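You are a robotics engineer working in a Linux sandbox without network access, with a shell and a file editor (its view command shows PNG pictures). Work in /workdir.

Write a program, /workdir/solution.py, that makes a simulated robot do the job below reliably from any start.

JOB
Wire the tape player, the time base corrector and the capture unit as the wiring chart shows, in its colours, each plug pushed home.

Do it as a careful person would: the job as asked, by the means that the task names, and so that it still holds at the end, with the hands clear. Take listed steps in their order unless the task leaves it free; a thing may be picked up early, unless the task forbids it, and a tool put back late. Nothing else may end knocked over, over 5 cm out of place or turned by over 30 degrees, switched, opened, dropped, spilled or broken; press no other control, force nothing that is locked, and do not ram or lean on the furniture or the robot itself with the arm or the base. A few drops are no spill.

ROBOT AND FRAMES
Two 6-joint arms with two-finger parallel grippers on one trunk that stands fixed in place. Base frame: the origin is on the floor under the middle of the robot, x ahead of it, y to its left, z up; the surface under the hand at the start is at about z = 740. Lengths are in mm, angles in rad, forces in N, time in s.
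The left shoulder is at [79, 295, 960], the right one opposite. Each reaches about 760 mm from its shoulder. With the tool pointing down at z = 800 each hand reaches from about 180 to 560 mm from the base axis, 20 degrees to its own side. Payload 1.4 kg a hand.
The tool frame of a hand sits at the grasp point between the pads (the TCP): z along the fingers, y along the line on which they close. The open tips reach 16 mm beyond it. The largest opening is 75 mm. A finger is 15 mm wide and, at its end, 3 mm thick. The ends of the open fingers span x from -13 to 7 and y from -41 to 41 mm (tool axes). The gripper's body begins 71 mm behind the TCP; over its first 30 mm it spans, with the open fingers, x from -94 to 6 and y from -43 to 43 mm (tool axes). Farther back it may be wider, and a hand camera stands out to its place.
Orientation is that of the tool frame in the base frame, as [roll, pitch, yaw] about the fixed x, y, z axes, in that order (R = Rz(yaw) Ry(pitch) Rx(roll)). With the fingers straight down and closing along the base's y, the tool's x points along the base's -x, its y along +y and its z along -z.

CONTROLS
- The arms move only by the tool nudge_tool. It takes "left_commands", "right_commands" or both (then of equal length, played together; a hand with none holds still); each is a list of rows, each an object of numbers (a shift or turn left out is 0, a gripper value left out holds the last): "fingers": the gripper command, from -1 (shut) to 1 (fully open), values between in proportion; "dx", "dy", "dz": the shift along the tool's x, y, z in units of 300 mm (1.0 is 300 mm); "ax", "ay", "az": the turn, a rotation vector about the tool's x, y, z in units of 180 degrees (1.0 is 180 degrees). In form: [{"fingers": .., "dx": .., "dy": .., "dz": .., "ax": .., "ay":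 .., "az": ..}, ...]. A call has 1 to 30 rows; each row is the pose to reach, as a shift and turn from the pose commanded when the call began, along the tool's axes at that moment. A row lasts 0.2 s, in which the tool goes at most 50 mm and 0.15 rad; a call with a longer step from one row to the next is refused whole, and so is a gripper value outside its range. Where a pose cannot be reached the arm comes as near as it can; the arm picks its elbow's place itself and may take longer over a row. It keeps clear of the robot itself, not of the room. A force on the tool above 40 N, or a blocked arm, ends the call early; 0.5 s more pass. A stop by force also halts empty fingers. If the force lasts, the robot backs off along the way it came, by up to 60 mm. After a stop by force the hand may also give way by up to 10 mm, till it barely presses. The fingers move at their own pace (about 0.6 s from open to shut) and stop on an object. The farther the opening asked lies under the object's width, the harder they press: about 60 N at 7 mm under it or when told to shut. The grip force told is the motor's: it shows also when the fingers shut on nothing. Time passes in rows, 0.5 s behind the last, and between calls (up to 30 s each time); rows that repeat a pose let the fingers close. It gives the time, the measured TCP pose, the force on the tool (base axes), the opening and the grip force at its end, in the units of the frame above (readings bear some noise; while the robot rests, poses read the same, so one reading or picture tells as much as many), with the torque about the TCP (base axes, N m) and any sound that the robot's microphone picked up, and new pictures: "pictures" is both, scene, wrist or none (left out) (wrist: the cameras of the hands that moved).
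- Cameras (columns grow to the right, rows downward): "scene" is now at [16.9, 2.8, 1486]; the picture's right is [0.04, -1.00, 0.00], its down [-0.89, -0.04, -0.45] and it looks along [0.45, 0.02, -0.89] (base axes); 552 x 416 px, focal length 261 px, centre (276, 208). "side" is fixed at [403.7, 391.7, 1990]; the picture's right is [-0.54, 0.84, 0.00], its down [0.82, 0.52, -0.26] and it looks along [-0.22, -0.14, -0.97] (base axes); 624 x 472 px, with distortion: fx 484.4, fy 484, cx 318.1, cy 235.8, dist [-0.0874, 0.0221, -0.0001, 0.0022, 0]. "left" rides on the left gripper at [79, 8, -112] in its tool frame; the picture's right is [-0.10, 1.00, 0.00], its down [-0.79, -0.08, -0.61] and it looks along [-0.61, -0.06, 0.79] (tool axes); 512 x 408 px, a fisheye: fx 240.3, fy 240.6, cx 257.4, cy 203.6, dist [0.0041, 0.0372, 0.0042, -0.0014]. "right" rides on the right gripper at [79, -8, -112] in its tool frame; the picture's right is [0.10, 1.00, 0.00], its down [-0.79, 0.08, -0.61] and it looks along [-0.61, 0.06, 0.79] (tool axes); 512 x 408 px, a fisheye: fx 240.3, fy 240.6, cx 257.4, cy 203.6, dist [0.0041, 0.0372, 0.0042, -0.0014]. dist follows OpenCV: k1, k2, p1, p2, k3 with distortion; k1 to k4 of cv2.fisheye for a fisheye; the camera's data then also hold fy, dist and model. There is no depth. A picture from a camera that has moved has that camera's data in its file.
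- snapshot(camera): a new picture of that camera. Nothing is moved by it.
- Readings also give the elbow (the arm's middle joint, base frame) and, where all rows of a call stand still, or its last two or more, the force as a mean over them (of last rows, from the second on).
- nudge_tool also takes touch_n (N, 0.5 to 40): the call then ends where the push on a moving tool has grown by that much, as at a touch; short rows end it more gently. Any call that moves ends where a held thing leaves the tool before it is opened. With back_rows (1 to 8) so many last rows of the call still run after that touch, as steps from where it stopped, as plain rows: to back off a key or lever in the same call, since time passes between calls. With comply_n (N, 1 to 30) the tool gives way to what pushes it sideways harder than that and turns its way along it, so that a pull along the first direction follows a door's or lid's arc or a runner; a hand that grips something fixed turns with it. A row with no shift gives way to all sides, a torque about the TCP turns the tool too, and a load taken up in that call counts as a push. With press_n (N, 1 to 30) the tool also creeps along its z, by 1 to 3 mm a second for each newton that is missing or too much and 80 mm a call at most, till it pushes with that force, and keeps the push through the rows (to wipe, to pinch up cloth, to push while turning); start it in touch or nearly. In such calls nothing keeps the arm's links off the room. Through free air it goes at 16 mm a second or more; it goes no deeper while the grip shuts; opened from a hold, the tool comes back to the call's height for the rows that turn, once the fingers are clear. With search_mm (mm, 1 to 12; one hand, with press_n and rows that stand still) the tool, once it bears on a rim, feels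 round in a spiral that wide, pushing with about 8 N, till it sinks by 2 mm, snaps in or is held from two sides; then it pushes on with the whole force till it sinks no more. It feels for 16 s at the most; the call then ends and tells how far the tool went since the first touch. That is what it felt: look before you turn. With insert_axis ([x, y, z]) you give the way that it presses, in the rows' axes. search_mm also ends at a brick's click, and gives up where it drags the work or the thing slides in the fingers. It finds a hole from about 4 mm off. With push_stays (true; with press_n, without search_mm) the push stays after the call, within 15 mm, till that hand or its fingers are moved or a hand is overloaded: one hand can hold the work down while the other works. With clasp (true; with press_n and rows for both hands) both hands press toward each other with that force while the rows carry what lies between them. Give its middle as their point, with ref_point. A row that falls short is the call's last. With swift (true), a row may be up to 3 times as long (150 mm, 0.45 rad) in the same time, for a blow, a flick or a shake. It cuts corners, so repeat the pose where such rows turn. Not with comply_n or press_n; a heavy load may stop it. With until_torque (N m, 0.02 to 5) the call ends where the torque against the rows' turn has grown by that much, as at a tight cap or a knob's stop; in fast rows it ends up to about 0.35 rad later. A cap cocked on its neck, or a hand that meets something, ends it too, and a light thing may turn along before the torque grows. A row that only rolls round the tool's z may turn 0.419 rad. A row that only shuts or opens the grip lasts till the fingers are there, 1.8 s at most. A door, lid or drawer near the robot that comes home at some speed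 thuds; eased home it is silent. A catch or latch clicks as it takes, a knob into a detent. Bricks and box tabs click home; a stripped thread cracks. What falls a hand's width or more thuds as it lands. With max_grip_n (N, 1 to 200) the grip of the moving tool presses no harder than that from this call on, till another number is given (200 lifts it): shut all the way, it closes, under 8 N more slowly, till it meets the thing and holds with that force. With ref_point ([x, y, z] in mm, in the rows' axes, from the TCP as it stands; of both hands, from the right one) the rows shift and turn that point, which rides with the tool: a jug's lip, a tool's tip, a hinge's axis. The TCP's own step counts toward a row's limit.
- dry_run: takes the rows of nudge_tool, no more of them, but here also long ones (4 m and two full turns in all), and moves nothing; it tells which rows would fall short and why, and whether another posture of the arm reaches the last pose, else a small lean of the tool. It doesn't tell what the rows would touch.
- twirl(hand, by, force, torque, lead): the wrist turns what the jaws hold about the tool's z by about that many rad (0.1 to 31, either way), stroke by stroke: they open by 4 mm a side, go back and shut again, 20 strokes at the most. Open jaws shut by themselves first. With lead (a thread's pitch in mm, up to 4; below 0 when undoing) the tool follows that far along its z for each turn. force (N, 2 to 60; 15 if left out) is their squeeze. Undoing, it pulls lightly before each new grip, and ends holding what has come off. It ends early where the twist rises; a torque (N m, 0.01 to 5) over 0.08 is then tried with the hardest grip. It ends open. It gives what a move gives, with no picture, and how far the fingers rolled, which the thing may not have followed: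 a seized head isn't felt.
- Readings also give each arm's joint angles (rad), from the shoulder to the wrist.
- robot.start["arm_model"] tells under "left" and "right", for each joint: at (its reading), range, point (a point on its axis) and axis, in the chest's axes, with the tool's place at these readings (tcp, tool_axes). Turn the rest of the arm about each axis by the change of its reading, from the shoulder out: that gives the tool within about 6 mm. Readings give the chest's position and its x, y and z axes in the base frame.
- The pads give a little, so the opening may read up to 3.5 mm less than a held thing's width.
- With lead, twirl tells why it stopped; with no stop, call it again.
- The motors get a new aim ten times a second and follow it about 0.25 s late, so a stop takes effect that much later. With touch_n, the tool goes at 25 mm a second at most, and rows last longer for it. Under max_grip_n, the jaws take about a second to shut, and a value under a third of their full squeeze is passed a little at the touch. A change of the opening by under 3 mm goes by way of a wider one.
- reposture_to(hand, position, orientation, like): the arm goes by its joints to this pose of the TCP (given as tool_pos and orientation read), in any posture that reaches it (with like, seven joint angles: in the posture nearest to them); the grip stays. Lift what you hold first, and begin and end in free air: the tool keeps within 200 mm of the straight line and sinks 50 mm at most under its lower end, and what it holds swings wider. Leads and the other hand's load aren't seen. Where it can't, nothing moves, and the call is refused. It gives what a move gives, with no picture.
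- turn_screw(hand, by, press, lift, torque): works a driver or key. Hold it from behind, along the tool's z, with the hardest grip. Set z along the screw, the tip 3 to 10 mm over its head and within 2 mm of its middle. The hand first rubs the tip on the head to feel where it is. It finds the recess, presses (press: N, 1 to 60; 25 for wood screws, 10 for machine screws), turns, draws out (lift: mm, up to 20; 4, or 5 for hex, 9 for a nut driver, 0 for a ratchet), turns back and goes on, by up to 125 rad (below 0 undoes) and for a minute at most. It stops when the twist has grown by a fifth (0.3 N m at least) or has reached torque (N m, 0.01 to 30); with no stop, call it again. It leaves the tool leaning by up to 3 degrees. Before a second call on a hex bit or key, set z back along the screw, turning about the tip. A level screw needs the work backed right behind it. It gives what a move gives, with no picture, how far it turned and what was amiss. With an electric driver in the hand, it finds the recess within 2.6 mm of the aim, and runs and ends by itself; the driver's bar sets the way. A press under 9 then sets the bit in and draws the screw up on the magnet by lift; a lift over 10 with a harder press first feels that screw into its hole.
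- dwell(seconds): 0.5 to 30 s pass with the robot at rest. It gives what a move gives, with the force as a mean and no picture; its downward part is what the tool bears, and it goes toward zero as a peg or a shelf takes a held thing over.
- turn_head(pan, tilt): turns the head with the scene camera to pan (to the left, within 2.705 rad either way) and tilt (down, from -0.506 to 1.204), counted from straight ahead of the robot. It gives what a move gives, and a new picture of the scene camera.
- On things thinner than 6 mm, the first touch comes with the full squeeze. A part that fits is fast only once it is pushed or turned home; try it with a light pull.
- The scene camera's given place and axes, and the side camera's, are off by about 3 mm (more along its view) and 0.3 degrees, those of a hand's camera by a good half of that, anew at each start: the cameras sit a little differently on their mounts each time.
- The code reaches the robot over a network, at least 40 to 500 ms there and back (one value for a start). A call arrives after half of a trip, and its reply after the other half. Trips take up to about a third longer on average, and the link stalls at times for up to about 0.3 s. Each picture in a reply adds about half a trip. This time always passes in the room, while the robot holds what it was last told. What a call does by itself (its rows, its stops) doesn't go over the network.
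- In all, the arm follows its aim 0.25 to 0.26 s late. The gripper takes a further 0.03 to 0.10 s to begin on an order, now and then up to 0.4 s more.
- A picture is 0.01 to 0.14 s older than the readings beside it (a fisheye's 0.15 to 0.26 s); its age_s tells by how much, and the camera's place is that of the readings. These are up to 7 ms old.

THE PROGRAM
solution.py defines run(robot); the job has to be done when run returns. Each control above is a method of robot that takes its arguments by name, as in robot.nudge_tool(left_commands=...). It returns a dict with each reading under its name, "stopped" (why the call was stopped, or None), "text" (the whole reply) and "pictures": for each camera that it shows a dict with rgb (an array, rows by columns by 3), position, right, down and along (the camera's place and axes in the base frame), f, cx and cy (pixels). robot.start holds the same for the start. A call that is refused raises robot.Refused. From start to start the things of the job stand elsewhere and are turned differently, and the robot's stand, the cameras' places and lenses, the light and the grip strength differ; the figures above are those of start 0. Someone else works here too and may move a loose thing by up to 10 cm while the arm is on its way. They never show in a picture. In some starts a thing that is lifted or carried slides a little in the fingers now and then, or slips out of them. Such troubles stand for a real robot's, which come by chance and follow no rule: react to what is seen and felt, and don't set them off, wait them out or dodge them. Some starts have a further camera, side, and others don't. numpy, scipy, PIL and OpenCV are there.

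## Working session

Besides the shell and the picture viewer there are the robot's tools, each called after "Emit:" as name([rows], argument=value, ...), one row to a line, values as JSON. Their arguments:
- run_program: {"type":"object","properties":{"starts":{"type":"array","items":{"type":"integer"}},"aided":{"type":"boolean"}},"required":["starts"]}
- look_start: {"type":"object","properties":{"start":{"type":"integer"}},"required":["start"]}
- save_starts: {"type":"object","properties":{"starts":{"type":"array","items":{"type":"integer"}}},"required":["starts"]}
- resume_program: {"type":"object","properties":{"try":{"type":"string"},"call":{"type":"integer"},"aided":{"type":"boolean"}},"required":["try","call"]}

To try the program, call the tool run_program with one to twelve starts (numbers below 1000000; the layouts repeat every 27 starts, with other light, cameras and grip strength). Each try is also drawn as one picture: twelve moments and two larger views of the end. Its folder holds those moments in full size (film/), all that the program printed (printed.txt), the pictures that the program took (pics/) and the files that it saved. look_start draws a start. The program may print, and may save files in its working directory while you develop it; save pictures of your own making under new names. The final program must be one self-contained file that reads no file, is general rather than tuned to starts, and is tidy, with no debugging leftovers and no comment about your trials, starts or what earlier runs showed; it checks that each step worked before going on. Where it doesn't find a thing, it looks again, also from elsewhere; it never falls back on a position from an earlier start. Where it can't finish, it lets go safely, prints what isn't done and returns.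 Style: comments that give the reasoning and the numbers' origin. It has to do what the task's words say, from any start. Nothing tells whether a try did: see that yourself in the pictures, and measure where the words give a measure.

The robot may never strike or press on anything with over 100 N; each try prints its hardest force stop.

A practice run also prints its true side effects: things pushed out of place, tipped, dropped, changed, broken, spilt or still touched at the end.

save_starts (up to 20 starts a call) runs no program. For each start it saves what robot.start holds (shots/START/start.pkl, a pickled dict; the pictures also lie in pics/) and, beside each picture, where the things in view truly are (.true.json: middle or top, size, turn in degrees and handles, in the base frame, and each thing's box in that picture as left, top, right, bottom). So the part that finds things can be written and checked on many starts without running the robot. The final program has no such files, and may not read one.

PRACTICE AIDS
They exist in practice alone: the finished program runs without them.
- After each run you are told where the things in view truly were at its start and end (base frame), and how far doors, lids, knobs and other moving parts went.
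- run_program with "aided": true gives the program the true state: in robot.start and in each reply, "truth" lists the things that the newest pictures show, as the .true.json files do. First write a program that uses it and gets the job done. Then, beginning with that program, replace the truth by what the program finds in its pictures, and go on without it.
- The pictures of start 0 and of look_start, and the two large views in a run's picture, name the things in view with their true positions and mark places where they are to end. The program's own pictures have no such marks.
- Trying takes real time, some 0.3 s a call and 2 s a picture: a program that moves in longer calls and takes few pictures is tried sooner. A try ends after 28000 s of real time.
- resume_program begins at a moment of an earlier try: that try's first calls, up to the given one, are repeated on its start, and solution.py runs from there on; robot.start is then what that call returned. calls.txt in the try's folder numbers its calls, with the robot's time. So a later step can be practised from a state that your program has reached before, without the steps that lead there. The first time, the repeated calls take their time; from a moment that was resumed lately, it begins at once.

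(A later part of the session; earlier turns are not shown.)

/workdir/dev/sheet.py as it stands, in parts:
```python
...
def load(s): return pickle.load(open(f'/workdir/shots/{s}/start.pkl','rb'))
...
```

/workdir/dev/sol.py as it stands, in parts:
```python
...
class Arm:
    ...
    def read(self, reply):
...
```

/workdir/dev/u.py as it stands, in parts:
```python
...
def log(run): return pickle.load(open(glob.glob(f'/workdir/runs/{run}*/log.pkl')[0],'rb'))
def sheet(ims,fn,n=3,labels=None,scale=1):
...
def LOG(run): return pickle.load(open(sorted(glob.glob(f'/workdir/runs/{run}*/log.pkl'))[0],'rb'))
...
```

Emit:
run_program(starts=[0,1,2,3,4,6,7,8,9,10,11,12])

```text
start 0: the program ran to its end; ended at 1207 s after 545 calls; force stops 0; side effects: none; picture: runs/016_start0/film.png
truly, at the start (base frame, mm): white lead middle [275.0, 184.0, 744.0]; white plug middle [213.0, 368.0, 747.0], turned 13.0 degrees; white plug middle [255.0, 374.0, 747.0], turned 14.0 degrees; red lead middle [344.0, 38.0, 743.0]; red plug middle [286.0, -145.0, 747.0], turned -12.0 degrees; red plug middle [327.0, -155.0, 747.0], turned 162.0 degrees; yellow lead middle [315.0, 137.0, 743.0]; yellow plug middle [303.0, 267.0, 747.0], turned -2.0 degrees; yellow plug middle [340.0, 249.0, 747.0], turned -166.0 degrees; yellow lead middle [296.0, -243.0, 743.0]; yellow plug middle [312.0, -365.0, 747.0], turned 28.0 degrees; yellow plug middle [352.0, -353.0, 747.0], turned -171.0 degrees
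truly, at the end (base frame, mm): white lead middle [298.0, 70.0, 752.0]; white plug middle [430.0, 320.0, 776.0], turned -91.0 degrees; white plug middle [430.0, -170.0, 776.0], turned -89.0 degrees; red lead middle [336.0, 27.0, 758.0]; red plug middle [431.0, -221.0, 776.0], turned 90.0 degrees; red plug middle [430.0, 270.0, 776.0], turned 91.0 degrees; yellow lead middle [313.0, 88.0, 754.0]; yellow plug middle [421.0, 158.0, 776.0], turned -84.0 degrees; yellow plug middle [421.0, -11.0, 776.0], turned 13.0 degrees; yellow lead middle [310.0, -9.0, 758.0]; yellow plug middle [420.0, -107.0, 776.0], turned -94.0 degrees; yellow plug middle [421.0, 61.0, 776.0], turned 91.0 degrees; wiring chart middle [330.0, 689.0, 873.0], turned -77.0 degrees
All four leads are plugged home.

start 1: the program ran to its end; ended at 1298 s after 542 calls; force stops 3, the hardest at 46 N; side effects: none; picture: runs/016_start1/film.png
truly, at the start (base frame, mm): white lead middle [395.0, 85.0, 743.0]; white plug middle [323.0, 261.0, 747.0], turned -166.0 degrees; white plug middle [363.0, 278.0, 747.0], turned -164.0 degrees; red lead middle [452.0, -186.0, 745.0]; red plug middle [454.0, -374.0, 747.0], turned -175.0 degrees; red plug middle [492.0, -378.0, 747.0], turned -176.0 degrees; yellow lead middle [508.0, 123.0, 743.0]; yellow plug middle [482.0, 233.0, 747.0], turned -175.0 degrees; yellow plug middle [522.0, 247.0, 747.0], turned 37.0 degrees; yellow lead middle [422.0, -248.0, 743.0]; yellow plug middle [332.0, -335.0, 747.0], turned 142.0 degrees; yellow plug middle [370.0, -359.0, 747.0], turned 150.0 degrees; wiring chart middle [434.0, 634.0, 873.0], turned -78.0 degrees
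truly, at the end (base frame, mm): white lead middle [466.0, 16.0, 767.0]; white plug middle [531.0, 270.0, 776.0], turned 90.0 degrees; white plug middle [529.0, -220.0, 776.0], turned 90.0 degrees; red lead middle [470.0, -30.0, 765.0]; red plug middle [531.0, -271.0, 776.0], turned 92.0 degrees; red plug middle [531.0, 220.0, 776.0], turned 90.0 degrees; yellow lead middle [489.0, -6.0, 758.0]; yellow plug middle [520.0, -61.0, 776.0], turned -90.0 degrees; yellow plug middle [521.0, 108.0, 776.0], turned 91.0 degrees; yellow lead middle [480.0, -69.0, 761.0]; yellow plug middle [521.0, -157.0, 776.0], turned 88.0 degrees; yellow plug middle [520.0, 11.0, 776.0], turned 90.0 degrees; wiring chart middle [434.0, 634.0, 873.0], turned -78.0 degrees
All four leads are plugged home.

start 2: the program ran to its end; ended at 7049 s after 2622 calls; force stops 12, the hardest at 44 N; side effects: dub lead white a on the floor; dub lead red a on the floor; dub lead red b on the floor; picture: runs/016_start2/film.png
truly, at the start (base frame, mm): white lead middle [177.0, 263.0, 624.0]; white plug middle [247.0, 358.0, 751.0], turned -139.0 degrees; white plug middle [272.0, 309.0, 751.0], turned -79.0 degrees; red lead middle [407.0, -53.0, 742.0]; red plug middle [389.0, -245.0, 747.0], turned 21.0 degrees; red plug middle [431.0, -245.0, 747.0], turned 149.0 degrees; yellow lead middle [375.0, 214.0, 743.0]; yellow plug middle [408.0, 332.0, 747.0], turned -8.0 degrees; yellow plug middle [446.0, 314.0, 747.0], turned 146.0 degrees; yellow lead middle [366.0, -223.0, 743.0]; yellow plug middle [362.0, -334.0, 747.0], turned -9.0 degrees; yellow plug middle [403.0, -343.0, 747.0], turned 163.0 degrees
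truly, at the end (base frame, mm): white lead middle [225.0, 5.0, 27.0]; white plug middle [241.0, -213.0, 7.0], turned 174.0 degrees; white plug middle [133.0, -146.0, 54.0], turned 174.0 degrees; red lead middle [181.0, 364.0, 8.0]; red plug middle [172.0, 244.0, 7.0], turned -82.0 degrees; red plug middle [143.0, 305.0, 7.0], turned -22.0 degrees; yellow lead middle [357.0, 76.0, 756.0]; yellow plug middle [470.0, 157.0, 775.0], turned -64.0 degrees; yellow plug middle [471.0, -11.0, 776.0], turned -63.0 degrees; yellow lead middle [363.0, -12.0, 756.0]; yellow plug middle [468.0, -108.0, 775.0], turned -150.0 degrees; yellow plug middle [471.0, 61.0, 776.0], turned 102.0 degrees; wiring chart middle [375.0, 685.0, 873.0], turned -78.0 degrees
Not done: no plug is home in player R OUT, capture R IN, capture L IN, player L OUT.

start 3: the program ran to its end; ended at 5490 s after 2201 calls; force stops 2, the hardest at 49 N; side effects: dub lead yellow a on the floor; dub lead yellow b on the floor; picture: runs/016_start3/film.png
truly, at the start (base frame, mm): white lead middle [296.0, 28.0, 743.0]; white plug middle [252.0, 217.0, 747.0], turned 176.0 degrees; white plug middle [292.0, 220.0, 747.0], turned 173.0 degrees; red lead middle [345.0, -286.0, 742.0]; red plug middle [446.0, -451.0, 747.0], turned 53.0 degrees; red plug middle [479.0, -425.0, 747.0], turned -176.0 degrees; yellow lead middle [348.0, 103.0, 744.0]; yellow plug middle [386.0, 220.0, 747.0], turned -28.0 degrees; yellow plug middle [423.0, 201.0, 747.0], turned -29.0 degrees; yellow lead middle [312.0, -278.0, 743.0]; yellow plug middle [318.0, -401.0, 747.0], turned 20.0 degrees; yellow plug middle [358.0, -392.0, 747.0], turned -174.0 degrees
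truly, at the end (base frame, mm): white lead middle [410.0, -27.0, 758.0]; white plug middle [481.0, 220.0, 776.0], turned -90.0 degrees; white plug middle [479.0, -270.0, 776.0], turned -90.0 degrees; red lead middle [403.0, -60.0, 761.0]; red plug middle [480.0, -321.0, 776.0], turned -92.0 degrees; red plug middle [481.0, 170.0, 776.0], turned -91.0 degrees; yellow lead middle [407.0, -50.0, 757.0]; yellow plug middle [461.0, -44.0, 747.0], turned -84.0 degrees; yellow plug middle [469.0, 57.0, 776.0], turned 91.0 degrees; yellow lead middle [-441.0, -644.0, 3.0]; yellow plug middle [-325.0, -675.0, 7.0], turned -95.0 degrees; yellow plug middle [-320.0, -581.0, 7.0], turned -85.0 degrees; wiring chart middle [374.0, 614.0, 873.0], turned -78.0 degrees
Not done: no plug is home in corrector VIDEO IN, corrector VIDEO OUT, capture VIDEO IN.

start 4: the program ran to its end; ended at 2508 s after 1211 calls; force stops 0; side effects: none; picture: runs/016_start4/film.png
truly, at the start (base frame, mm): white lead middle [382.0, 84.0, 742.0]; white plug middle [316.0, 265.0, 747.0], turned -173.0 degrees; white plug middle [356.0, 275.0, 747.0], turned -171.0 degrees; red lead middle [598.0, -225.0, 785.0]; red plug middle [517.0, -356.0, 747.0], turned 158.0 degrees; red plug middle [558.0, -372.0, 747.0], turned -23.0 degrees; yellow lead middle [478.0, 144.0, 743.0]; yellow plug middle [436.0, 260.0, 747.0], turned 28.0 degrees; yellow plug middle [478.0, 267.0, 747.0], turned -178.0 degrees; yellow lead middle [298.0, -116.0, 743.0]; yellow plug middle [300.0, -239.0, 747.0], turned 36.0 degrees; yellow plug middle [341.0, -232.0, 747.0], turned -175.0 degrees; wiring chart middle [434.0, 634.0, 873.0], turned -78.0 degrees
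truly, at the end (base frame, mm): white lead middle [430.0, 3.0, 767.0]; white plug middle [531.0, -220.0, 776.0], turned -90.0 degrees; white plug middle [531.0, 270.0, 776.0], turned -89.0 degrees; red lead middle [438.0, -26.0, 763.0]; red plug middle [531.0, -271.0, 776.0], turned -92.0 degrees; red plug middle [531.0, 220.0, 776.0], turned -91.0 degrees; yellow lead middle [410.0, 9.0, 763.0]; yellow plug middle [521.0, 108.0, 776.0], turned 88.0 degrees; yellow plug middle [521.0, -61.0, 776.0], turned -83.0 degrees; yellow lead middle [408.0, -83.0, 756.0]; yellow plug middle [519.0, -157.0, 776.0], turned -107.0 degrees; yellow plug middle [521.0, 10.0, 776.0], turned 107.0 degrees; wiring chart middle [434.0, 634.0, 873.0], turned -78.0 degrees
All four leads are plugged home.

start 6: the program ran to its end; ended at 6154 s after 2302 calls; force stops 7, the hardest at 43 N; side effects: dub lead white a on the floor; dub lead white b on the floor; picture: runs/016_start6/film.png
truly, at the start (base frame, mm): white lead middle [304.0, 80.0, 742.0]; white plug middle [304.0, 273.0, 747.0], turned 168.0 degrees; white plug middle [346.0, 269.0, 747.0], turned 169.0 degrees; red lead middle [406.0, 22.0, 743.0]; red plug middle [400.0, -171.0, 747.0], turned -57.0 degrees; red plug middle [442.0, -168.0, 747.0], turned 149.0 degrees; yellow lead middle [485.0, 116.0, 743.0]; yellow plug middle [444.0, 232.0, 747.0], turned 27.0 degrees; yellow plug middle [485.0, 239.0, 747.0], turned -179.0 degrees; yellow lead middle [397.0, -208.0, 743.0]; yellow plug middle [356.0, -325.0, 747.0], turned 6.0 degrees; yellow plug middle [398.0, -331.0, 747.0], turned 160.0 degrees
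truly, at the end (base frame, mm): white lead middle [272.0, 216.0, 4.0]; white plug middle [91.0, 286.0, 7.0], turned -111.0 degrees; white plug middle [193.0, 339.0, 7.0], turned 170.0 degrees; red lead middle [447.0, 38.0, 769.0]; red plug middle [531.0, -221.0, 776.0], turned 89.0 degrees; red plug middle [531.0, 269.0, 776.0], turned 92.0 degrees; yellow lead middle [456.0, 84.0, 758.0]; yellow plug middle [520.0, -11.0, 776.0], turned -92.0 degrees; yellow plug middle [521.0, 157.0, 775.0], turned -84.0 degrees; yellow lead middle [455.0, 31.0, 767.0]; yellow plug middle [520.0, -107.0, 775.0], turned 169.0 degrees; yellow plug middle [521.0, 61.0, 776.0], turned -96.0 degrees; wiring chart middle [434.0, 684.0, 873.0], turned -78.0 degrees
Not done: no plug is home in capture L IN, player L OUT.

start 7: the program ran to its end; ended at 2214 s after 1084 calls; force stops 1, the hardest at 40 N; side effects: none; picture: runs/016_start7/film.png
truly, at the start (base frame, mm): white lead middle [354.0, -47.0, 742.0]; white plug middle [269.0, 127.0, 747.0], turned -167.0 degrees; white plug middle [309.0, 141.0, 747.0], turned -165.0 degrees; red lead middle [312.0, -159.0, 743.0]; red plug middle [390.0, -336.0, 747.0], turned -155.0 degrees; red plug middle [428.0, -314.0, 747.0], turned -13.0 degrees; yellow lead middle [447.0, 74.0, 743.0]; yellow plug middle [376.0, 174.0, 747.0], turned 43.0 degrees; yellow plug middle [414.0, 192.0, 747.0], turned -163.0 degrees; yellow lead middle [348.0, -298.0, 743.0]; yellow plug middle [278.0, -398.0, 747.0], turned -15.0 degrees; yellow plug middle [317.0, -419.0, 747.0], turned -23.0 degrees
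truly, at the end (base frame, mm): white lead middle [392.0, -70.0, 761.0]; white plug middle [481.0, 170.0, 776.0], turned 84.0 degrees; white plug middle [481.0, -320.0, 776.0], turned 93.0 degrees; red lead middle [409.0, -126.0, 774.0]; red plug middle [481.0, 120.0, 776.0], turned 90.0 degrees; red plug middle [481.0, -371.0, 776.0], turned -90.0 degrees; yellow lead middle [456.0, -101.0, 753.0]; yellow plug middle [470.0, 8.0, 775.0], turned 44.0 degrees; yellow plug middle [470.0, -161.0, 776.0], turned -93.0 degrees; yellow lead middle [375.0, -148.0, 772.0]; yellow plug middle [469.0, -257.0, 775.0], turned -100.0 degrees; yellow plug middle [466.0, -89.0, 779.0], turned 83.0 degrees; wiring chart middle [381.0, 533.0, 873.0], turned -78.0 degrees
All four leads are plugged home.

start 8: the program ran to its end; ended at 1162 s after 537 calls; force stops 1, the hardest at 40 N; side effects: none; picture: runs/016_start8/film.png
truly, at the start (base frame, mm): white lead middle [289.0, 43.0, 742.0]; white plug middle [224.0, 225.0, 747.0], turned -175.0 degrees; white plug middle [265.0, 235.0, 747.0], turned -171.0 degrees; red lead middle [385.0, -260.0, 743.0]; red plug middle [386.0, -434.0, 747.0], turned -16.0 degrees; red plug middle [396.0, -453.0, 747.0], turned -27.0 degrees; yellow lead middle [375.0, 25.0, 743.0]; yellow plug middle [333.0, 140.0, 747.0], turned 28.0 degrees; yellow plug middle [374.0, 148.0, 747.0], turned -179.0 degrees; yellow lead middle [227.0, -363.0, 743.0]; yellow plug middle [271.0, -478.0, 747.0], turned 39.0 degrees; yellow plug middle [307.0, -457.0, 747.0], turned -156.0 degrees
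truly, at the end (base frame, mm): white lead middle [349.0, -84.0, 771.0]; white plug middle [431.0, 170.0, 776.0], turned -93.0 degrees; white plug middle [431.0, -320.0, 776.0], turned -94.0 degrees; red lead middle [341.0, -137.0, 755.0]; red plug middle [430.0, -371.0, 776.0], turned -88.0 degrees; red plug middle [431.0, 120.0, 776.0], turned -90.0 degrees; yellow lead middle [360.0, -138.0, 767.0]; yellow plug middle [420.0, 7.0, 776.0], turned 74.0 degrees; yellow plug middle [419.0, -162.0, 776.0], turned -98.0 degrees; yellow lead middle [320.0, -151.0, 755.0]; yellow plug middle [421.0, -257.0, 776.0], turned -93.0 degrees; yellow plug middle [421.0, -89.0, 776.0], turned -119.0 degrees; wiring chart middle [327.0, 538.0, 873.0], turned -78.0 degrees
All four leads are plugged home.

start 9: the program ran to its end; ended at 1053 s after 517 calls; force stops 0; side effects: none; picture: runs/016_start9/film.png
truly, at the start (base frame, mm): white lead middle [377.0, 153.0, 744.0]; white plug middle [318.0, 337.0, 747.0], turned 7.0 degrees; white plug middle [360.0, 345.0, 747.0], turned 11.0 degrees; red lead middle [459.0, 63.0, 742.0]; red plug middle [421.0, -123.0, 747.0], turned 1.0 degrees; red plug middle [463.0, -131.0, 747.0], turned 2.0 degrees; yellow lead middle [412.0, 141.0, 745.0]; yellow plug middle [445.0, 262.0, 747.0], turned -26.0 degrees; yellow plug middle [483.0, 239.0, 747.0], turned -21.0 degrees; yellow lead middle [434.0, -200.0, 743.0]; yellow plug middle [427.0, -292.0, 747.0], turned -30.0 degrees; yellow plug middle [462.0, -315.0, 747.0], turned 142.0 degrees
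truly, at the end (base frame, mm): white lead middle [453.0, 114.0, 763.0]; white plug middle [531.0, 370.0, 776.0], turned -90.0 degrees; white plug middle [531.0, -120.0, 776.0], turned -90.0 degrees; red lead middle [436.0, 75.0, 768.0]; red plug middle [531.0, -171.0, 776.0], turned -91.0 degrees; red plug middle [531.0, 320.0, 776.0], turned 90.0 degrees; yellow lead middle [442.0, 118.0, 768.0]; yellow plug middle [520.0, 207.0, 776.0], turned -85.0 degrees; yellow plug middle [520.0, 40.0, 776.0], turned -84.0 degrees; yellow lead middle [411.0, 19.0, 764.0]; yellow plug middle [520.0, -56.0, 776.0], turned 87.0 degrees; yellow plug middle [520.0, 111.0, 776.0], turned 73.0 degrees; wiring chart middle [434.0, 734.0, 873.0], turned -78.0 degrees
All four leads are plugged home.

start 10: the program ran to its end; ended at 1437 s after 730 calls; force stops 0; side effects: none; picture: runs/016_start10/film.png
truly, at the start (base frame, mm): white lead middle [275.0, 112.0, 742.0]; white plug middle [277.0, 305.0, 747.0], turned 166.0 degrees; white plug middle [319.0, 300.0, 747.0], turned 169.0 degrees; red lead middle [443.0, -74.0, 742.0]; red plug middle [411.0, -250.0, 747.0], turned -16.0 degrees; red plug middle [449.0, -267.0, 747.0], turned 152.0 degrees; yellow lead middle [367.0, 250.0, 743.0]; yellow plug middle [376.0, 373.0, 747.0], turned 11.0 degrees; yellow plug middle [417.0, 362.0, 747.0], turned 155.0 degrees; yellow lead middle [368.0, -163.0, 743.0]; yellow plug middle [322.0, -278.0, 747.0], turned -4.0 degrees; yellow plug middle [363.0, -287.0, 747.0], turned 161.0 degrees
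truly, at the end (base frame, mm): white lead middle [345.0, 64.0, 753.0]; white plug middle [481.0, 320.0, 776.0], turned -89.0 degrees; white plug middle [481.0, -170.0, 776.0], turned -90.0 degrees; red lead middle [397.0, 23.0, 761.0]; red plug middle [481.0, -221.0, 776.0], turned -92.0 degrees; red plug middle [480.0, 270.0, 776.0], turned 95.0 degrees; yellow lead middle [357.0, 71.0, 756.0]; yellow plug middle [470.0, 157.0, 776.0], turned -94.0 degrees; yellow plug middle [471.0, -11.0, 776.0], turned -81.0 degrees; yellow lead middle [368.0, -1.0, 759.0]; yellow plug middle [470.0, -106.0, 776.0], turned -151.0 degrees; yellow plug middle [471.0, 61.0, 775.0], turned 159.0 degrees; wiring chart middle [384.0, 684.0, 873.0], turned -78.0 degrees
All four leads are plugged home.

start 11: the program ran to its end; ended at 2068 s after 1072 calls; force stops 4, the hardest at 40 N; side effects: none; picture: runs/016_start11/film.png
truly, at the start (base frame, mm): white lead middle [324.0, 93.0, 742.0]; white plug middle [270.0, 279.0, 747.0], turned -177.0 degrees; white plug middle [311.0, 286.0, 747.0], turned -175.0 degrees; red lead middle [454.0, -245.0, 742.0]; red plug middle [424.0, -435.0, 747.0], turned 136.0 degrees; red plug middle [465.0, -437.0, 747.0], turned 173.0 degrees; yellow lead middle [396.0, 131.0, 743.0]; yellow plug middle [354.0, 246.0, 747.0], turned 28.0 degrees; yellow plug middle [396.0, 253.0, 747.0], turned -179.0 degrees; yellow lead middle [271.0, -236.0, 743.0]; yellow plug middle [258.0, -358.0, 747.0], turned 11.0 degrees; yellow plug middle [299.0, -356.0, 747.0], turned 177.0 degrees
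truly, at the end (base frame, mm): white lead middle [373.0, -39.0, 758.0]; white plug middle [480.0, 220.0, 776.0], turned -138.0 degrees; white plug middle [481.0, -270.0, 776.0], turned 91.0 degrees; red lead middle [400.0, -78.0, 760.0]; red plug middle [481.0, -321.0, 776.0], turned 115.0 degrees; red plug middle [481.0, 170.0, 776.0], turned 90.0 degrees; yellow lead middle [365.0, -18.0, 754.0]; yellow plug middle [471.0, 58.0, 776.0], turned -76.0 degrees; yellow plug middle [471.0, -111.0, 776.0], turned 80.0 degrees; yellow lead middle [356.0, -116.0, 758.0]; yellow plug middle [471.0, -207.0, 776.0], turned -93.0 degrees; yellow plug middle [471.0, -39.0, 776.0], turned -91.0 degrees; wiring chart middle [384.0, 584.0, 873.0], turned -78.0 degrees
All four leads are plugged home.

start 12: the program ran to its end; ended at 668 s after 320 calls; force stops 0; side effects: none; picture: runs/016_start12/film.png
truly, at the start (base frame, mm): white lead middle [253.0, 192.0, 744.0]; white plug middle [272.0, 386.0, 747.0], turned -11.0 degrees; white plug middle [312.0, 374.0, 747.0], turned -10.0 degrees; red lead middle [287.0, 11.0, 744.0]; red plug middle [376.0, -157.0, 747.0], turned 27.0 degrees; red plug middle [413.0, -135.0, 747.0], turned 33.0 degrees; yellow lead middle [370.0, 132.0, 744.0]; yellow plug middle [395.0, 250.0, 747.0], turned 156.0 degrees; yellow plug middle [437.0, 238.0, 747.0], turned 157.0 degrees; yellow lead middle [311.0, -26.0, 745.0]; yellow plug middle [264.0, -138.0, 747.0], turned 166.0 degrees; yellow plug middle [292.0, -147.0, 747.0], turned 169.0 degrees
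truly, at the end (base frame, mm): white lead middle [347.0, 72.0, 752.0]; white plug middle [481.0, 320.0, 776.0], turned -89.0 degrees; white plug middle [481.0, -170.0, 776.0], turned -91.0 degrees; red lead middle [391.0, 25.0, 763.0]; red plug middle [480.0, -221.0, 776.0], turned -93.0 degrees; red plug middle [481.0, 270.0, 776.0], turned -97.0 degrees; yellow lead middle [359.0, 74.0, 754.0]; yellow plug middle [471.0, 158.0, 776.0], turned 114.0 degrees; yellow plug middle [471.0, -11.0, 776.0], turned 89.0 degrees; yellow lead middle [401.0, 3.0, 769.0]; yellow plug middle [471.0, -107.0, 776.0], turned 91.0 degrees; yellow plug middle [471.0, 61.0, 776.0], turned -91.0 degrees; wiring chart middle [382.0, 697.0, 873.0], turned -78.0 degrees
All four leads are plugged home.
```

```bash
cd /workdir/dev
cat > s.sh <<'E'
#!/bin/bash
# s.sh RUN [pattern] [width] : key lines of a run's notes
grep -h "${2:-PLAN\|FAILED\|OUTCOME\|LAID\|NOSNAP\|PUSHED\|TEXT\|rror\|REFUSED}" /workdir/runs/$1/notes.txt | grep -v "TEXT stops so far\|heard: snap$\|arm was blocked; the comm" | sed 's/  */ /g; s/ p-\?0\.[0-9]//g; s/ 747\. \]/]/g; s/\. / /g; s/\.\]/]/g; s/\[ /[/g; s/ s0\.00//g; s/ None None//; s/\([0-9][0-9][0-9]\)\.[0-9]*/\1/g; s/yellow/Y/g; s/white/W/g; s/ red/ R/g; s/<red/<R/g' | cut -c1-${3:-150}
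E
./s.sh 016_start3 | head -40
```

```text
[8 24s] PLAN 5 <Y [414 191] h59.6 s0.93> [21 64] right [0 35 0] 7.50
[36 82s] OUTCOME 5 home
[43 101s] PLAN 3 <Y [373 188] h67.6 s0.94> [24 106] left [0 35 0] 7.50
[70 152s] OUTCOME 3 home
[77 170s] PLAN 4 <Y [350 -373] h-76.8 s0.91> [607 127] right [0 35 0] 7.50
[84 188s] TEXT heard: thud
[84 188s] TEXT stopped in row 1 (right hand): the force on the tool passed its limit at 40 N (the readings are from after the stop); the commanded pos
[88 194s] PICK FAILED failed
[109 258s] PLAN 4 <Y [286 -50.8] h106 s0.69> [262 199] right [0 35 0] 7.50
[114 276s] PICK FAILED gone
[135 345s] PLAN 4 <Y [286 -51.3] h100 s0.70> [263 198] right [0 35 0] 7.50
[140 362s] PICK FAILED gone
[161 431s] PLAN 4 <Y [290 -48.4] h-31.5 s0.67> [277 182] left [0 15 0] 11.50 <Y [353 -43.1] h-0.5> 0.00
[179 470s] LAID <Y [353 -44.8 747] h-0.2> 2.00
[205 547s] PLAN 4 <Y [377 -93.5] h-69.9 s0.73> [326 101] left [0 35 0] 7.50
[208 558s] PICK FAILED gone
[230 628s] PLAN 4 <Y [300 -44.1] h75.6 s0.73> [255 179] right [0 35 0] 7.50
[250 671s] PICK FAILED failed
[272 740s] PLAN 4 <Y [308 -26.1] h-121 s0.71> [258 180] left [0 15 0] -12.00 <Y [398 -3.5] h-0.5> 0.00
[288 779s] LAID <Y [398 -5 748] h-0.5> 2.30
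[315 862s] PLAN 4 <Y [379 -18.1] h155 s0.74> [235 114] right [-12 15 0] 11.50 <Y [398 16.5] h-0.5> 0.00
[320 881s] PICK FAILED gone
[342 953s] PLAN 4 <Y [321 -4.5] h-98.7 s0.75> [238 163] left [0 35 0] 7.50
[359 988s] PICK FAILED failed
[383 1066s] PLAN 4 <Y [335 -14.3] h147 s0.73> [230 158] right [0 15 0] -12.00 <Y [418 -23.8] h-0.5> 0.00
[388 1087s] PICK FAILED gone
[410 1162s] PLAN 4 <Y [339 -14.7] h148 s0.73> [231 154] right [0 15 0] -12.00 <Y [418 -3.9] h-0.5> 0.00
[416 1184s] PICK FAILED gone
[439 1257s] PLAN 4 <Y [406 -98.6] h149 s0.72> [314 86] right [-12 15 0] 11.50 <Y [418 -24] h-0.5> 0.00
[444 1277s] PICK FAILED gone
[465 1346s] PLAN 6 <Y [316 27.2] h39.6 s0.73> [188 158] right [0 35 0] 7.50
[481 1383s] PICK FAILED failed
[506 1464s] PLAN 6 <Y [340 -15.3] h149 s0.71> [232 153] right [0 15 0] 11.50 <Y [376 -203] h-0.6> 0.00
[512 1485s] PICK FAILED gone
[535 1558s] PLAN 6 <Y [411 -99.7] h160 s0.72> [317 82] right [-25 15 0] 11.50 <Y [376 -203] h-0.6> 0.00
[552 1605s] TEXT heard: pop
[559 1617s] LAID <Y [373 -217 746] h-2.1> 2.70
[564 1626s] PLAN 6 <Y [360 -228] h-96.5 s0.92> [461 122] right [12 35 0] 7.50
[591 1680s] NOSNAP panel -1.5 end -1.2 [-4.15 -1.32 1.76]
[607 1709s] NOSNAP panel -2.4 end -2.5 [2.18 -2.63 -4.4 ]
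```

View /workdir/runs/016_start3/film.png

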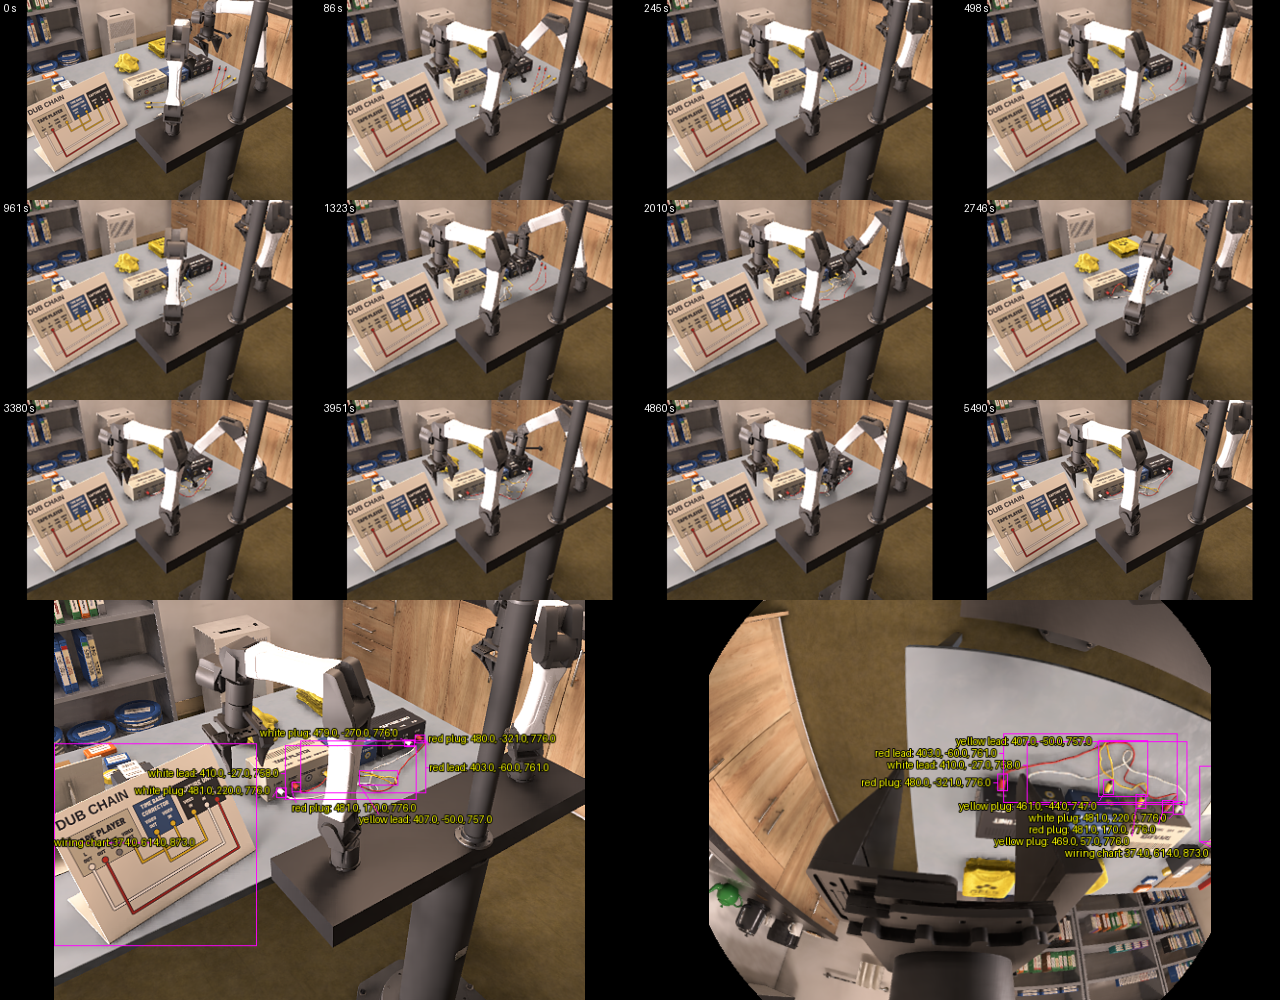

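```bash
cd /workdir/dev; grep "^\[\(7[7-9]\|8[0-8]\) " ../runs/016_start3/notes.txt | sed 's/  */ /g' | cut -c1-260; for r in 1 2 6 7 8 11; do echo == $r; grep -B4 -A1 "TEXT.*passed its limit" ../runs/016_start$r/notes.txt | grep -v "TEXT.*passed\| off " | sed 's/  */ /g' | cut -c1-130 | head -12; done
```

```text
[77 170s] look right 6 tcp [ 360.02 -300.12 900.48] V16
[77 170s] survey [ 370.34 -297.87 775. ] [<yellow [ 310.1 -382.6 747. ] h-82.9 p0.0 s0.92>, <yellow [ 350.9 -373.8 747. ] h-82.9 p0.0 s0.91>, <yellow [482.1 84.9 747. ] h80.0 p0.0 s0.68>, <yellow [287.7 -18.8 747. ] h-132.9 p0.0 s0.67>, <yellow [306.5 -5.3 747
[77 170s] PLAN 4 <yellow [ 350.5 -373.5 747. ] h-76.8 p0.0 s0.91> [607. 127.] right [ 0. 35. 0.] 7.50 None None
[77 170s] way 810 False room 72.70 miss 0.00 jump 0.09
[78 179s] send right 19 slack [ 0.79 1.29 0.75 -0.76 0.97 1.07] F [ 0.4 -0.6 1.6] w 27.40 None
[79 181s] send right 8 slack [0.44 1.19 1.16 0.73 1.05 0.85] F [-0.5 -0.2 1.2] w 27.40 None
[80 181s] look right 0 tcp [ 350.24 -375.74 852.77] V17
[80 181s] hover <yellow [ 350.5 -373.5 747. ] h-76.8 p0.0 s0.91> [<yellow [ 353.2 -376. 747. ] h-77.1 p0.0 s0.93>, <yellow [ 312.2 -385.7 747. ] h-77.1 p0.0 s0.92>]
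[81 184s] send right 7 slack [ 0.13 1.08 1.37 -1.5 0.9 0.62] F [ 0. -0.3 1.2] w 27.40 None
[81 184s] off [0.77 0.76 0.21] [-0.09 0.16 0.07]
[82 184s] look right 0 tcp [ 353.62 -375.91 781.54] V18
[82 184s] low <yellow [ 352.2 -375.6 746.6] h-77.8 p0.0 s0.93> 0.43
[83 187s] send right 8 slack [-0.21 1.34 1.17 -1.34 0.82 -0.72] F [-0.1 1. 4.4] w 27.40 None
[83 187s] off [1.06 0.87 0.88] [-0.15 -0.08 0.15]
[83 187s] down [-0.63 1.22 -0.12]
[84 188s] TEXT heard: thud
[84 188s] TEXT stopped in row 1 (right hand): the force on the tool passed its limit at 40 N (the readings are from after the stop); the commanded pose is now the measured one
[84 188s] send right 3 slack [0. 0. 0. 0. 0. 0.] F [-0.8 0.4 0.7] w 1.90 stopped in row 1 (right hand): the force on the tool passed its limit at 40 N (the readings are from after the stop); the commanded pose is now the measured one
[84 188s] grip 1.90
[85 188s] look right 0 tcp [ 355.97 -376.56 757.92] V19
[86 190s] send right 2 slack [ 0. 0.02 0. -0.03 0. -0. ] F [-1.3 0.5 0. ] w 1.90 None
[87 191s] send right 3 slack [-0.14 -0.01 0.01 -0.02 -0.01 -0.02] F [-0.4 0.3 0.7] w 27.80 None
[88 194s] send right 12 slack [-0.45 -1.43 -1.08 0.41 -0.05 -0.83] F [-0.7 -0.1 -1.3] w 27.80 None
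[88 194s] PICK FAILED failed
[88 194s] way 810 False room 68.76 miss 0.00 jump 0.12
== 1
[9 31s] send left 19 slack [ 0.48 -1.61 0.58 -0.91 1.41 0.66] F [ 2.5 0.5 -0.3] w 27.80 None
[10 34s] send left 10 slack [ 0.26 1.54 1.04 -0.96 1.13 0.92] F [0.2 0.7 1.3] w 27.80 None
[11 34s] look left 0 tcp [514.64 245.05 861.78] V3
[11 34s] hover <yellow [525.8 237.2 747. ] h109.5 p0.0 s0.86> [<yellow [490.5 225.7 747. ] h112.9 p0.0 s0.94>, <yellow [530.6 239.
[12 37s] send left 6 slack [0. 0. 0. 0. 0. 0.] F [-2.9 0.3 4.7] w 27.80 stopped in row 5 (left hand): the force on the tool passed
--
[13 37s] low <yellow [523.5 229.6 766.3] h110.2 p0.0 s0.89> 0.50
[14 39s] send left 5 slack [-0.5 4.6 -0.68 -3.79 -1.26 -0.11] F [-15.7 2. 15.4] w 27.70 None
[14 39s] PICK FAILED gone
[14 39s] way 810 False room 10.24 miss 0.00 jump 0.10
[15 42s] send left 20 slack [0. 0. 0. 0. 0. 0.] F [-0.7 0.5 0.4] w 75.00 stopped in row 8 (left hand): the force on the tool passe
--
== 2
[593 1484s] send left 5 slack [ 0.65 2.94 -1.74 -1.98 3.57 1.16] F [-15.6 0.5 11.3] w 28.30 None
[594 1486s] send left 5 slack [ 0.79 2.96 -1.77 -1.96 3.56 1.15] F [-15.3 0.6 12.3] w 28.30 None
[594 1486s] down [-4.16 -5.56 8.67]
[595 1487s] send left 3 slack [0. 0. 0. 0. 0. 0.] F [-9.9 1.6 8.5] w 4.90 stopped in row 1 (left hand): the force on the tool pass
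--
[868 2245s] send left 5 slack [ 1.04 4.8 -2.09 -2.01 1.42 2.14] F [-23. 9.9 19. ] w 20.90 None
[869 2247s] send left 5 slack [ 1.01 4.8 -2.14 -1.94 1.32 2.04] F [-21.2 8. 18.8] w 20.90 None
[869 2247s] down [ 3.32 3.53 17.38]
[870 2248s] send left 3 slack [0. 0. 0. 0. 0. 0.] F [-6.2 0.2 5.5] w 5.80 stopped in row 1 (left hand): the force on the tool pass
--
[971 2527s] send left 5 slack [ 0.25 1.44 0.96 0.9 -1.31 0.6 ] F [-1. 0.4 0.9] w 21.00 None
[972 2527s] look left 0 tcp [455.92 204.41 785.45] V284
== 6
[563 1431s] send left 4 slack [-0.36 1.53 1.05 -1.36 -1.07 -0.66] F [-0.2 0. 1.3] w 25.20 None
[564 1431s] look left 0 tcp [510.47 208.53 787.59] V158
[564 1431s] low <white [542.6 197.9 738.8] h-10.7 p0.0 s0.64> 0.34
[565 1433s] send left 9 slack [0. 0. 0. 0. 0. 0.] F [-4.2 -1.6 5.2] w 24.90 stopped in row 8 (left hand): the force on the tool pa
--
[796 2068s] send left 5 slack [ 0.95 5.28 -1.76 -4.59 1.75 1.58] F [-28. 7.1 22.4] w 20.70 None
[797 2070s] send left 5 slack [ 0.94 5.29 -1.81 -4.52 1.47 1.57] F [-25.3 7.5 22.3] w 20.70 None
[797 2070s] down [-1.45 4.19 18.97]
[798 2071s] send left 3 slack [0. 0. 0. 0. 0. 0.] F [-8.2 -0.5 8.4] w 12.50 stopped in row 1 (left hand): the force on the tool pa
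--
[1157 3042s] send left 5 slack [ 0.84 5.8 -1.31 -4.75 -1.18 1.02] F [-26.5 4.4 22.9] w 21.00 None
[1158 3044s] send left 5 slack [ 0.84 5.82 -1.39 -4.61 -1.15 0.92] F [-25.6 5.3 22.1] w 21.00 None
== 7
[780 1554s] grip 2.70
[780 1554s] way 810 False room 11.58 miss 0.00 jump 0.11
[780 1554s] way 860 False room 18.94 miss 0.00 jump 0.11
[781 1559s] send right 22 slack [-1.16 -4.22 1.64 10.5 9.05 -0.59] F [ 10.6 18. -13.5] w 2.80 None
[782 1561s] send right 14 slack [0. 0. 0. 0. 0. 0.] F [ 4.4 7.9 -8.6] w 2.80 stopped in row 8 (right hand): the force on the tool 
== 8
[109 217s] send right 5 slack [-0.47 -0.95 0.87 -1.1 0.53 -1.54] F [ 2.9 -0.5 -1.5] w 28.10 None
[110 217s] look right 0 tcp [ 301.84 -445.2 782.26] V20
[110 217s] low <yellow [ 301.7 -444.5 745.3] h-59.3 p0.0 s0.93> 0.79
[111 220s] send right 9 slack [0. 0. 0. 0. 0. 0.] F [-1.3 1.3 5.2] w 28.10 stopped in row 8 (right hand): the force on the tool pa
== 11
[84 183s] send right 5 slack [ 0.09 1.2 0.48 -0.66 0.74 -0.35] F [ 0.4 -0.3 2.6] w 28.30 None
[85 183s] look right 0 tcp [ 293.47 -340.29 780.38] V18
[85 183s] low <yellow [ 293.8 -338.3 747.6] h-67.7 p0.0 s0.87> 0.21
[86 186s] send right 7 slack [0. 0. 0. 0. 0. 0.] F [-1.6 2.1 4.8] w 28.20 stopped in row 6 (right hand): the force on the tool pas
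--
[118 250s] send right 5 slack [-0.59 2.16 1.52 -2.91 0.94 0.79] F [-1.9 4.2 17.1] w 28.00 None
[119 252s] send right 5 slack [-0.61 2.28 1.54 -2.78 0.88 0.88] F [-1.6 4.4 16.8] w 28.00 None
[119 252s] down [-0.44 -2.99 2.34]
[120 253s] send right 3 slack [0. 0. 0. 0. 0. 0.] F [-1. 2.4 6.8] w 12.70 stopped in row 1 (right hand): the force on the tool pas
--
[206 400s] send right 4 slack [-0.57 0.39 -0.86 0.99 -1.23 -1.13] F [-1.8 0.1 -0.7] w 13.90 None
[206 400s] press (1, 2) tip [ -6.05 -28.51 19.53] F [-1.8 0.1 -0.7]
```

```bash
cd /workdir/dev; cat > vw.py <<'E'
# vw.py RUN v1 v2 ... [-s scale] [-n cols] [-c half] : sheet of logged views (upright)
from u import *
import sys
a=sys.argv[1:]; opt={'-s':1.0,'-n':3,'-c':0}
for k in opt:
    if k in a: i=a.index(k); opt[k]=float(a[i+1]); del a[i:i+2]
ims=[];lab=[]
for x in a:
    if '_start' in x: L=pickle.load(open(f'/workdir/runs/{x}/log.pkl','rb')); r=x; continue
    v=L['views'][int(x)]; im=v['rgb'][::-1,::-1]; h=int(opt['-c'])
    if h: im=im[max(215-h,0):215+h,256-h:256+h]
    ims.append(im); lab.append(f"{r[9:]} V{x} c{v['call']} {v['side'][0]}")
sheet(ims,'vw.png',int(opt['-n']),lab,opt['-s'])
E
python vw.py 016_start3 16 18 19 016_start8 19 20 016_start11 18 -s 0.9; python - <<'E'
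from u import *
L=LOG('016_start3')
for n,k,r in L['calls'][82:85]: print(n,{a:(b if not isinstance(b,list) else len(b)) for a,b in k.items()}); print(r['text'][-420:] if n!='snapshot' else '')
E
```

```text
nudge_tool {'right_commands': 8}
 [-0.1, 1.0, 4.4]
right_mean force: [-0.18, 0.64, 3.36]
right_torque: [0.08, 0.09, -0.02]
right_gripper_width: 27.4
right_grip_force: 0.4
right_joint angles: [-0.098, 0.414, 0.0, 2.389, 0.113, 2.122, 1.213]
right_elbow: [185.6, -311.6, 1200.1]
right joints allow a turn about the tool's z of: [0.698, -3.491]
chest position: [0.0, 0.2, 960.0]
chest axes: [[1.0, 0.0, 0.0001], [0.0, 1.0, -0.0001], [-0.0001, 0.0001, 1.0]]
nudge_tool {'right_commands': 3}
26, 1.211]
right_elbow: [185.6, -311.6, 1200.1]
right joints allow a turn about the tool's z of: [0.698, -3.491]
chest position: [0.0, 0.1, 960.0]
chest axes: [[1.0, 0.0, 0.0], [0.0, 1.0, 0.0], [0.0, 0.0, 1.0]]
heard: thud
stops so far: 1, the hardest at 40 N
stopped in row 1 (right hand): the force on the tool passed its limit at 40 N (the readings are from after the stop); the commanded pose is now the measured one
snapshot {'camera': 'right'}
```

View /workdir/dev/v/vw.png

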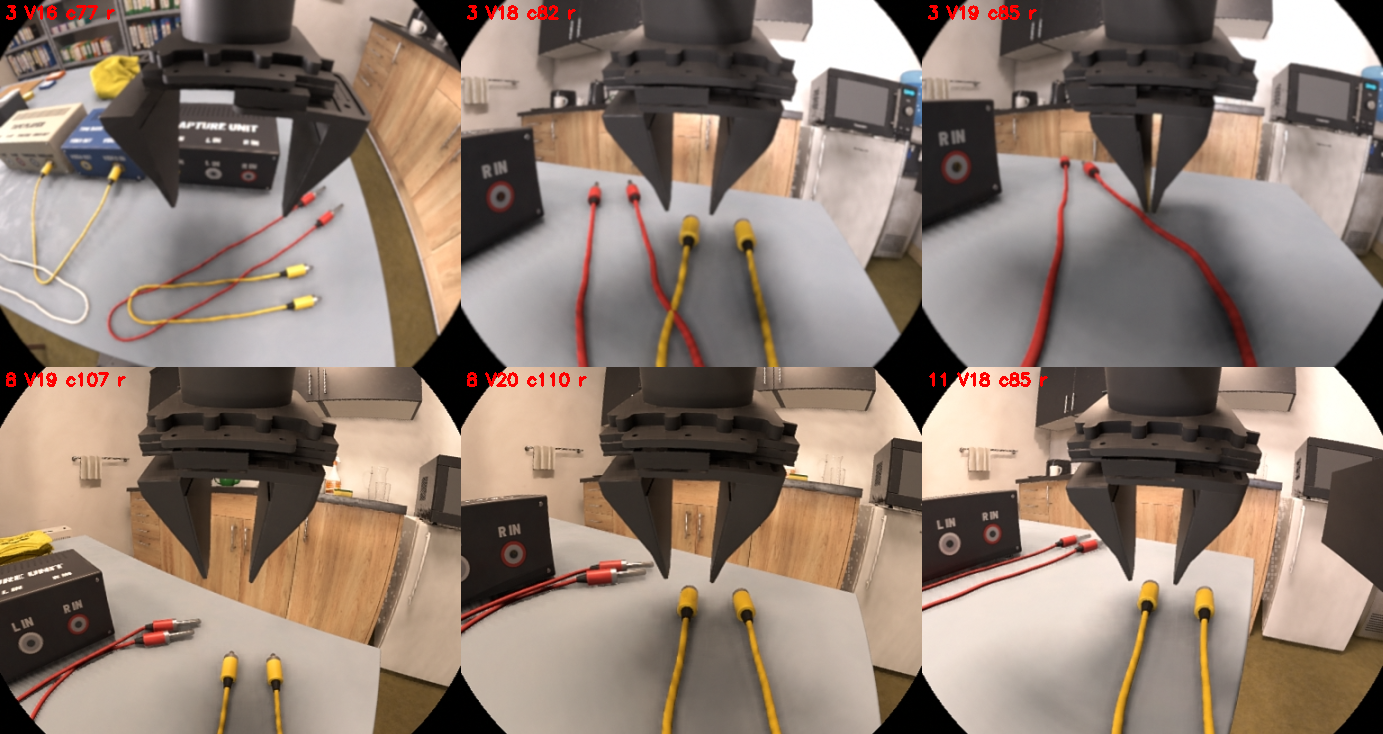

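```bash
cd /workdir/dev; cat > a9.py <<'E'
from u import *
import re,sys
rows=[]
num=lambda s:[float(x) for x in re.findall(r'-?\d+\.?\d*',s)]
for d in sorted(glob.glob(f'/workdir/runs/{sys.argv[1]}_*')):
    N=open(d+'/notes.txt').read().splitlines()
    for i,l in enumerate(N):
        if '] low <' in l and float(l.split(' s0')[1].split('>')[0])>.82:
            z=num(l.split('<')[1])[2]; j=next((k for k in range(i,min(i+30,len(N))) if '] down' in N[k] or 'PICK FAILED' in N[k]),None)
            if j is None or 'down' not in N[j]: continue
            S=[x for x in N[i:j] if '] send' in x]; F=num(S[-1].split(' F ')[1])[:3]; dz=num(N[j].split('down')[1]); w=num([x for x in N[j:j+6] if '] grip' in x][0].split('grip')[1])[0]
            rows.append((int(d.split('start')[1]),num(l)[0],z,*dz,F[2],len(S),any('stopped' in x for x in S),w))
R=np.array(rows); print(len(R)); print('tri z pct',np.percentile(R[:,2],[2,10,50,90,98])); print('down',np.percentile(R[:,3:6],[2,10,50,90,98],axis=0).T,'\nFz',np.percentile(R[:,6],[2,10,25,50,75,90,98]))
T=R[R[:,6]>5]; print('touched',len(T)); print(np.c_[T[:,:3],T[:,2]+T[:,5],T[:,5:]].round(1))
U=R[R[:,6]<3]; print('untouched lowest', np.sort(U[:,2]+U[:,5])[:12], np.sort(U[:,5])[:12]); print('widths',np.sort(R[:,9]))
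E
python a9.py 016
```

```text
176
tri z pct [740.85 743.65 746.1  752.35 755.05]
down [[-2.77 -1.68  0.09  1.71  2.85]
 [-3.22 -1.57 -0.06  1.52  2.63]
 [-1.9  -1.2   0.28  2.34  3.87]] 
Fz [-0.75  0.5   0.9   1.5   4.1   7.8  10.3 ]
touched 35
[[   0.    14.   746.3  748.7    2.4    9.5    6.     0.    12.8]
 [   0.    84.   744.3  745.8    1.5    8.     6.     0.    12.4]
 [   0.   192.   740.9  744.8    3.9    5.2    6.     0.    12.5]
 [   0.   373.   744.9  743.3   -1.6    6.3    1.     0.    12.6]
 [   1.   146.   743.7  745.9    2.2    8.7    6.     0.    12.4]
 [   1.   201.   735.8  745.8   10.    25.1    6.     0.    12.6]
 [   1.   224.   744.   745.9    1.9    9.3    6.     0.    12.9]
 [   1.   245.   746.1  746.2    0.1    5.9    3.     0.    12.5]
 [   1.   429.   747.2  748.2    1.     6.4    3.     0.    11.6]
 [   1.   446.   745.3  745.    -0.3    6.1    1.     0.    12.4]
 [  10.    13.   747.5  747.5   -0.     5.1    1.     0.    12.6]
 [  10.   183.   742.8  745.5    2.7    9.9    6.     0.    12.8]
 [  10.   227.   746.5  745.4   -1.1   10.1    6.     0.    12.5]
 [  10.   653.   745.8  745.    -0.8    9.1    6.     0.    12.3]
 [  10.   689.   743.4  744.7    1.3   13.7    6.     0.    12.2]
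 [  11.    49.   747.7  749.2    1.5   10.1    6.     0.    12. ]
 [  11.   113.   746.4  748.7    2.3   16.8    6.     0.    12.7]
 [  11.   273.   744.6  744.7    0.1   10.     6.     0.    12.6]
 [  11.   899.   744.8  745.3    0.5    6.4    6.     0.    12.3]
 [  11.   963.   744.7  744.8    0.1    9.2    6.     0.    12.3]
 [  12.    13.   742.5  743.8    1.3    8.     6.     0.    12.6]
 [   2.   361.   744.7  745.1    0.4    6.5    1.     0.    12.6]
 [   3.    48.   743.9  744.6    0.7    5.8    6.     0.    12.3]
 [   3.   637.   742.1  741.9   -0.2    7.5    6.     0.    12.3]
 [   3.  1127.   743.6  742.1   -1.5    5.1    6.     0.    12.3]
 [   3.  1671.   739.9  741.4    1.5    8.     6.     0.    12.6]
 [   4.  1115.   745.2  744.8   -0.4   10.5    6.     0.    12.8]
 [   7.   269.   747.4  748.1    0.7    5.1    6.     0.    12.4]
 [   7.   565.   740.8  743.6    2.8    8.3    6.     0.    12.4]
 [   8.    51.   740.6  744.5    3.9    7.6    6.     0.    12.4]
 [   8.   110.   745.3  744.6   -0.7    5.2    1.     1.    12.2]
 [   8.   176.   742.1  744.5    2.4    6.     6.     0.    12.7]
 [   9.    13.   745.2  747.2    2.     6.3    6.     0.    12.4]
 [   9.   131.   743.9  745.4    1.5    8.4    6.     0.    13.1]
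 [   9.   189.   742.3  744.1    1.8    5.8    6.     0.    12.5]]
untouched lowest [742.55 742.64 743.24 743.31 743.7  743.83 743.91 743.98 744.   744.16 744.5  744.53] [-3.01 -2.66 -2.48 -2.02 -1.77 -1.76 -1.68 -1.68 -1.54 -1.47 -1.41 -1.37]
widths [ 0.   0.   0.   0.   0.   0.   0.   0.   0.   0.   0.1  0.1  0.2  0.3  1.3  1.5  1.9  4.5  4.7  4.9  4.9  5.2  5.4  5.9 10.8 11.2 11.3 11.6 11.7 11.9 12.  12.  12.
 12.1 12.1 12.1 12.1 12.1 12.1 12.1 12.2 12.2 12.2 12.2 12.2 12.2 12.2 12.2 12.2 12.2 12.2 12.2 12.2 12.2 12.2 12.2 12.3 12.3 12.3 12.3 12.3 12.3 12.3 12.3 12.3 12.3
 12.3 12.3 12.3 12.3 12.3 12.3 12.3 12.3 12.4 12.4 12.4 12.4 12.4 12.4 12.4 12.4 12.4 12.4 12.4 12.4 12.4 12.4 12.4 12.4 12.4 12.4 12.4 12.4 12.4 12.4 12.4 12.4 12.4
 12.4 12.4 12.4 12.5 12.5 12.5 12.5 12.5 12.5 12.5 12.5 12.5 12.5 12.5 12.5 12.5 12.5 12.5 12.5 12.5 12.5 12.5 12.5 12.5 12.5 12.5 12.5 12.5 12.5 12.6 12.6 12.6 12.6
 12.6 12.6 12.6 12.6 12.6 12.6 12.6 12.6 12.6 12.6 12.6 12.6 12.6 12.6 12.6 12.6 12.6 12.6 12.6 12.6 12.6 12.6 12.6 12.6 12.7 12.7 12.7 12.7 12.7 12.7 12.7 12.7 12.7
 12.7 12.7 12.7 12.8 12.8 12.8 12.8 12.8 12.9 13.  13.1]
```

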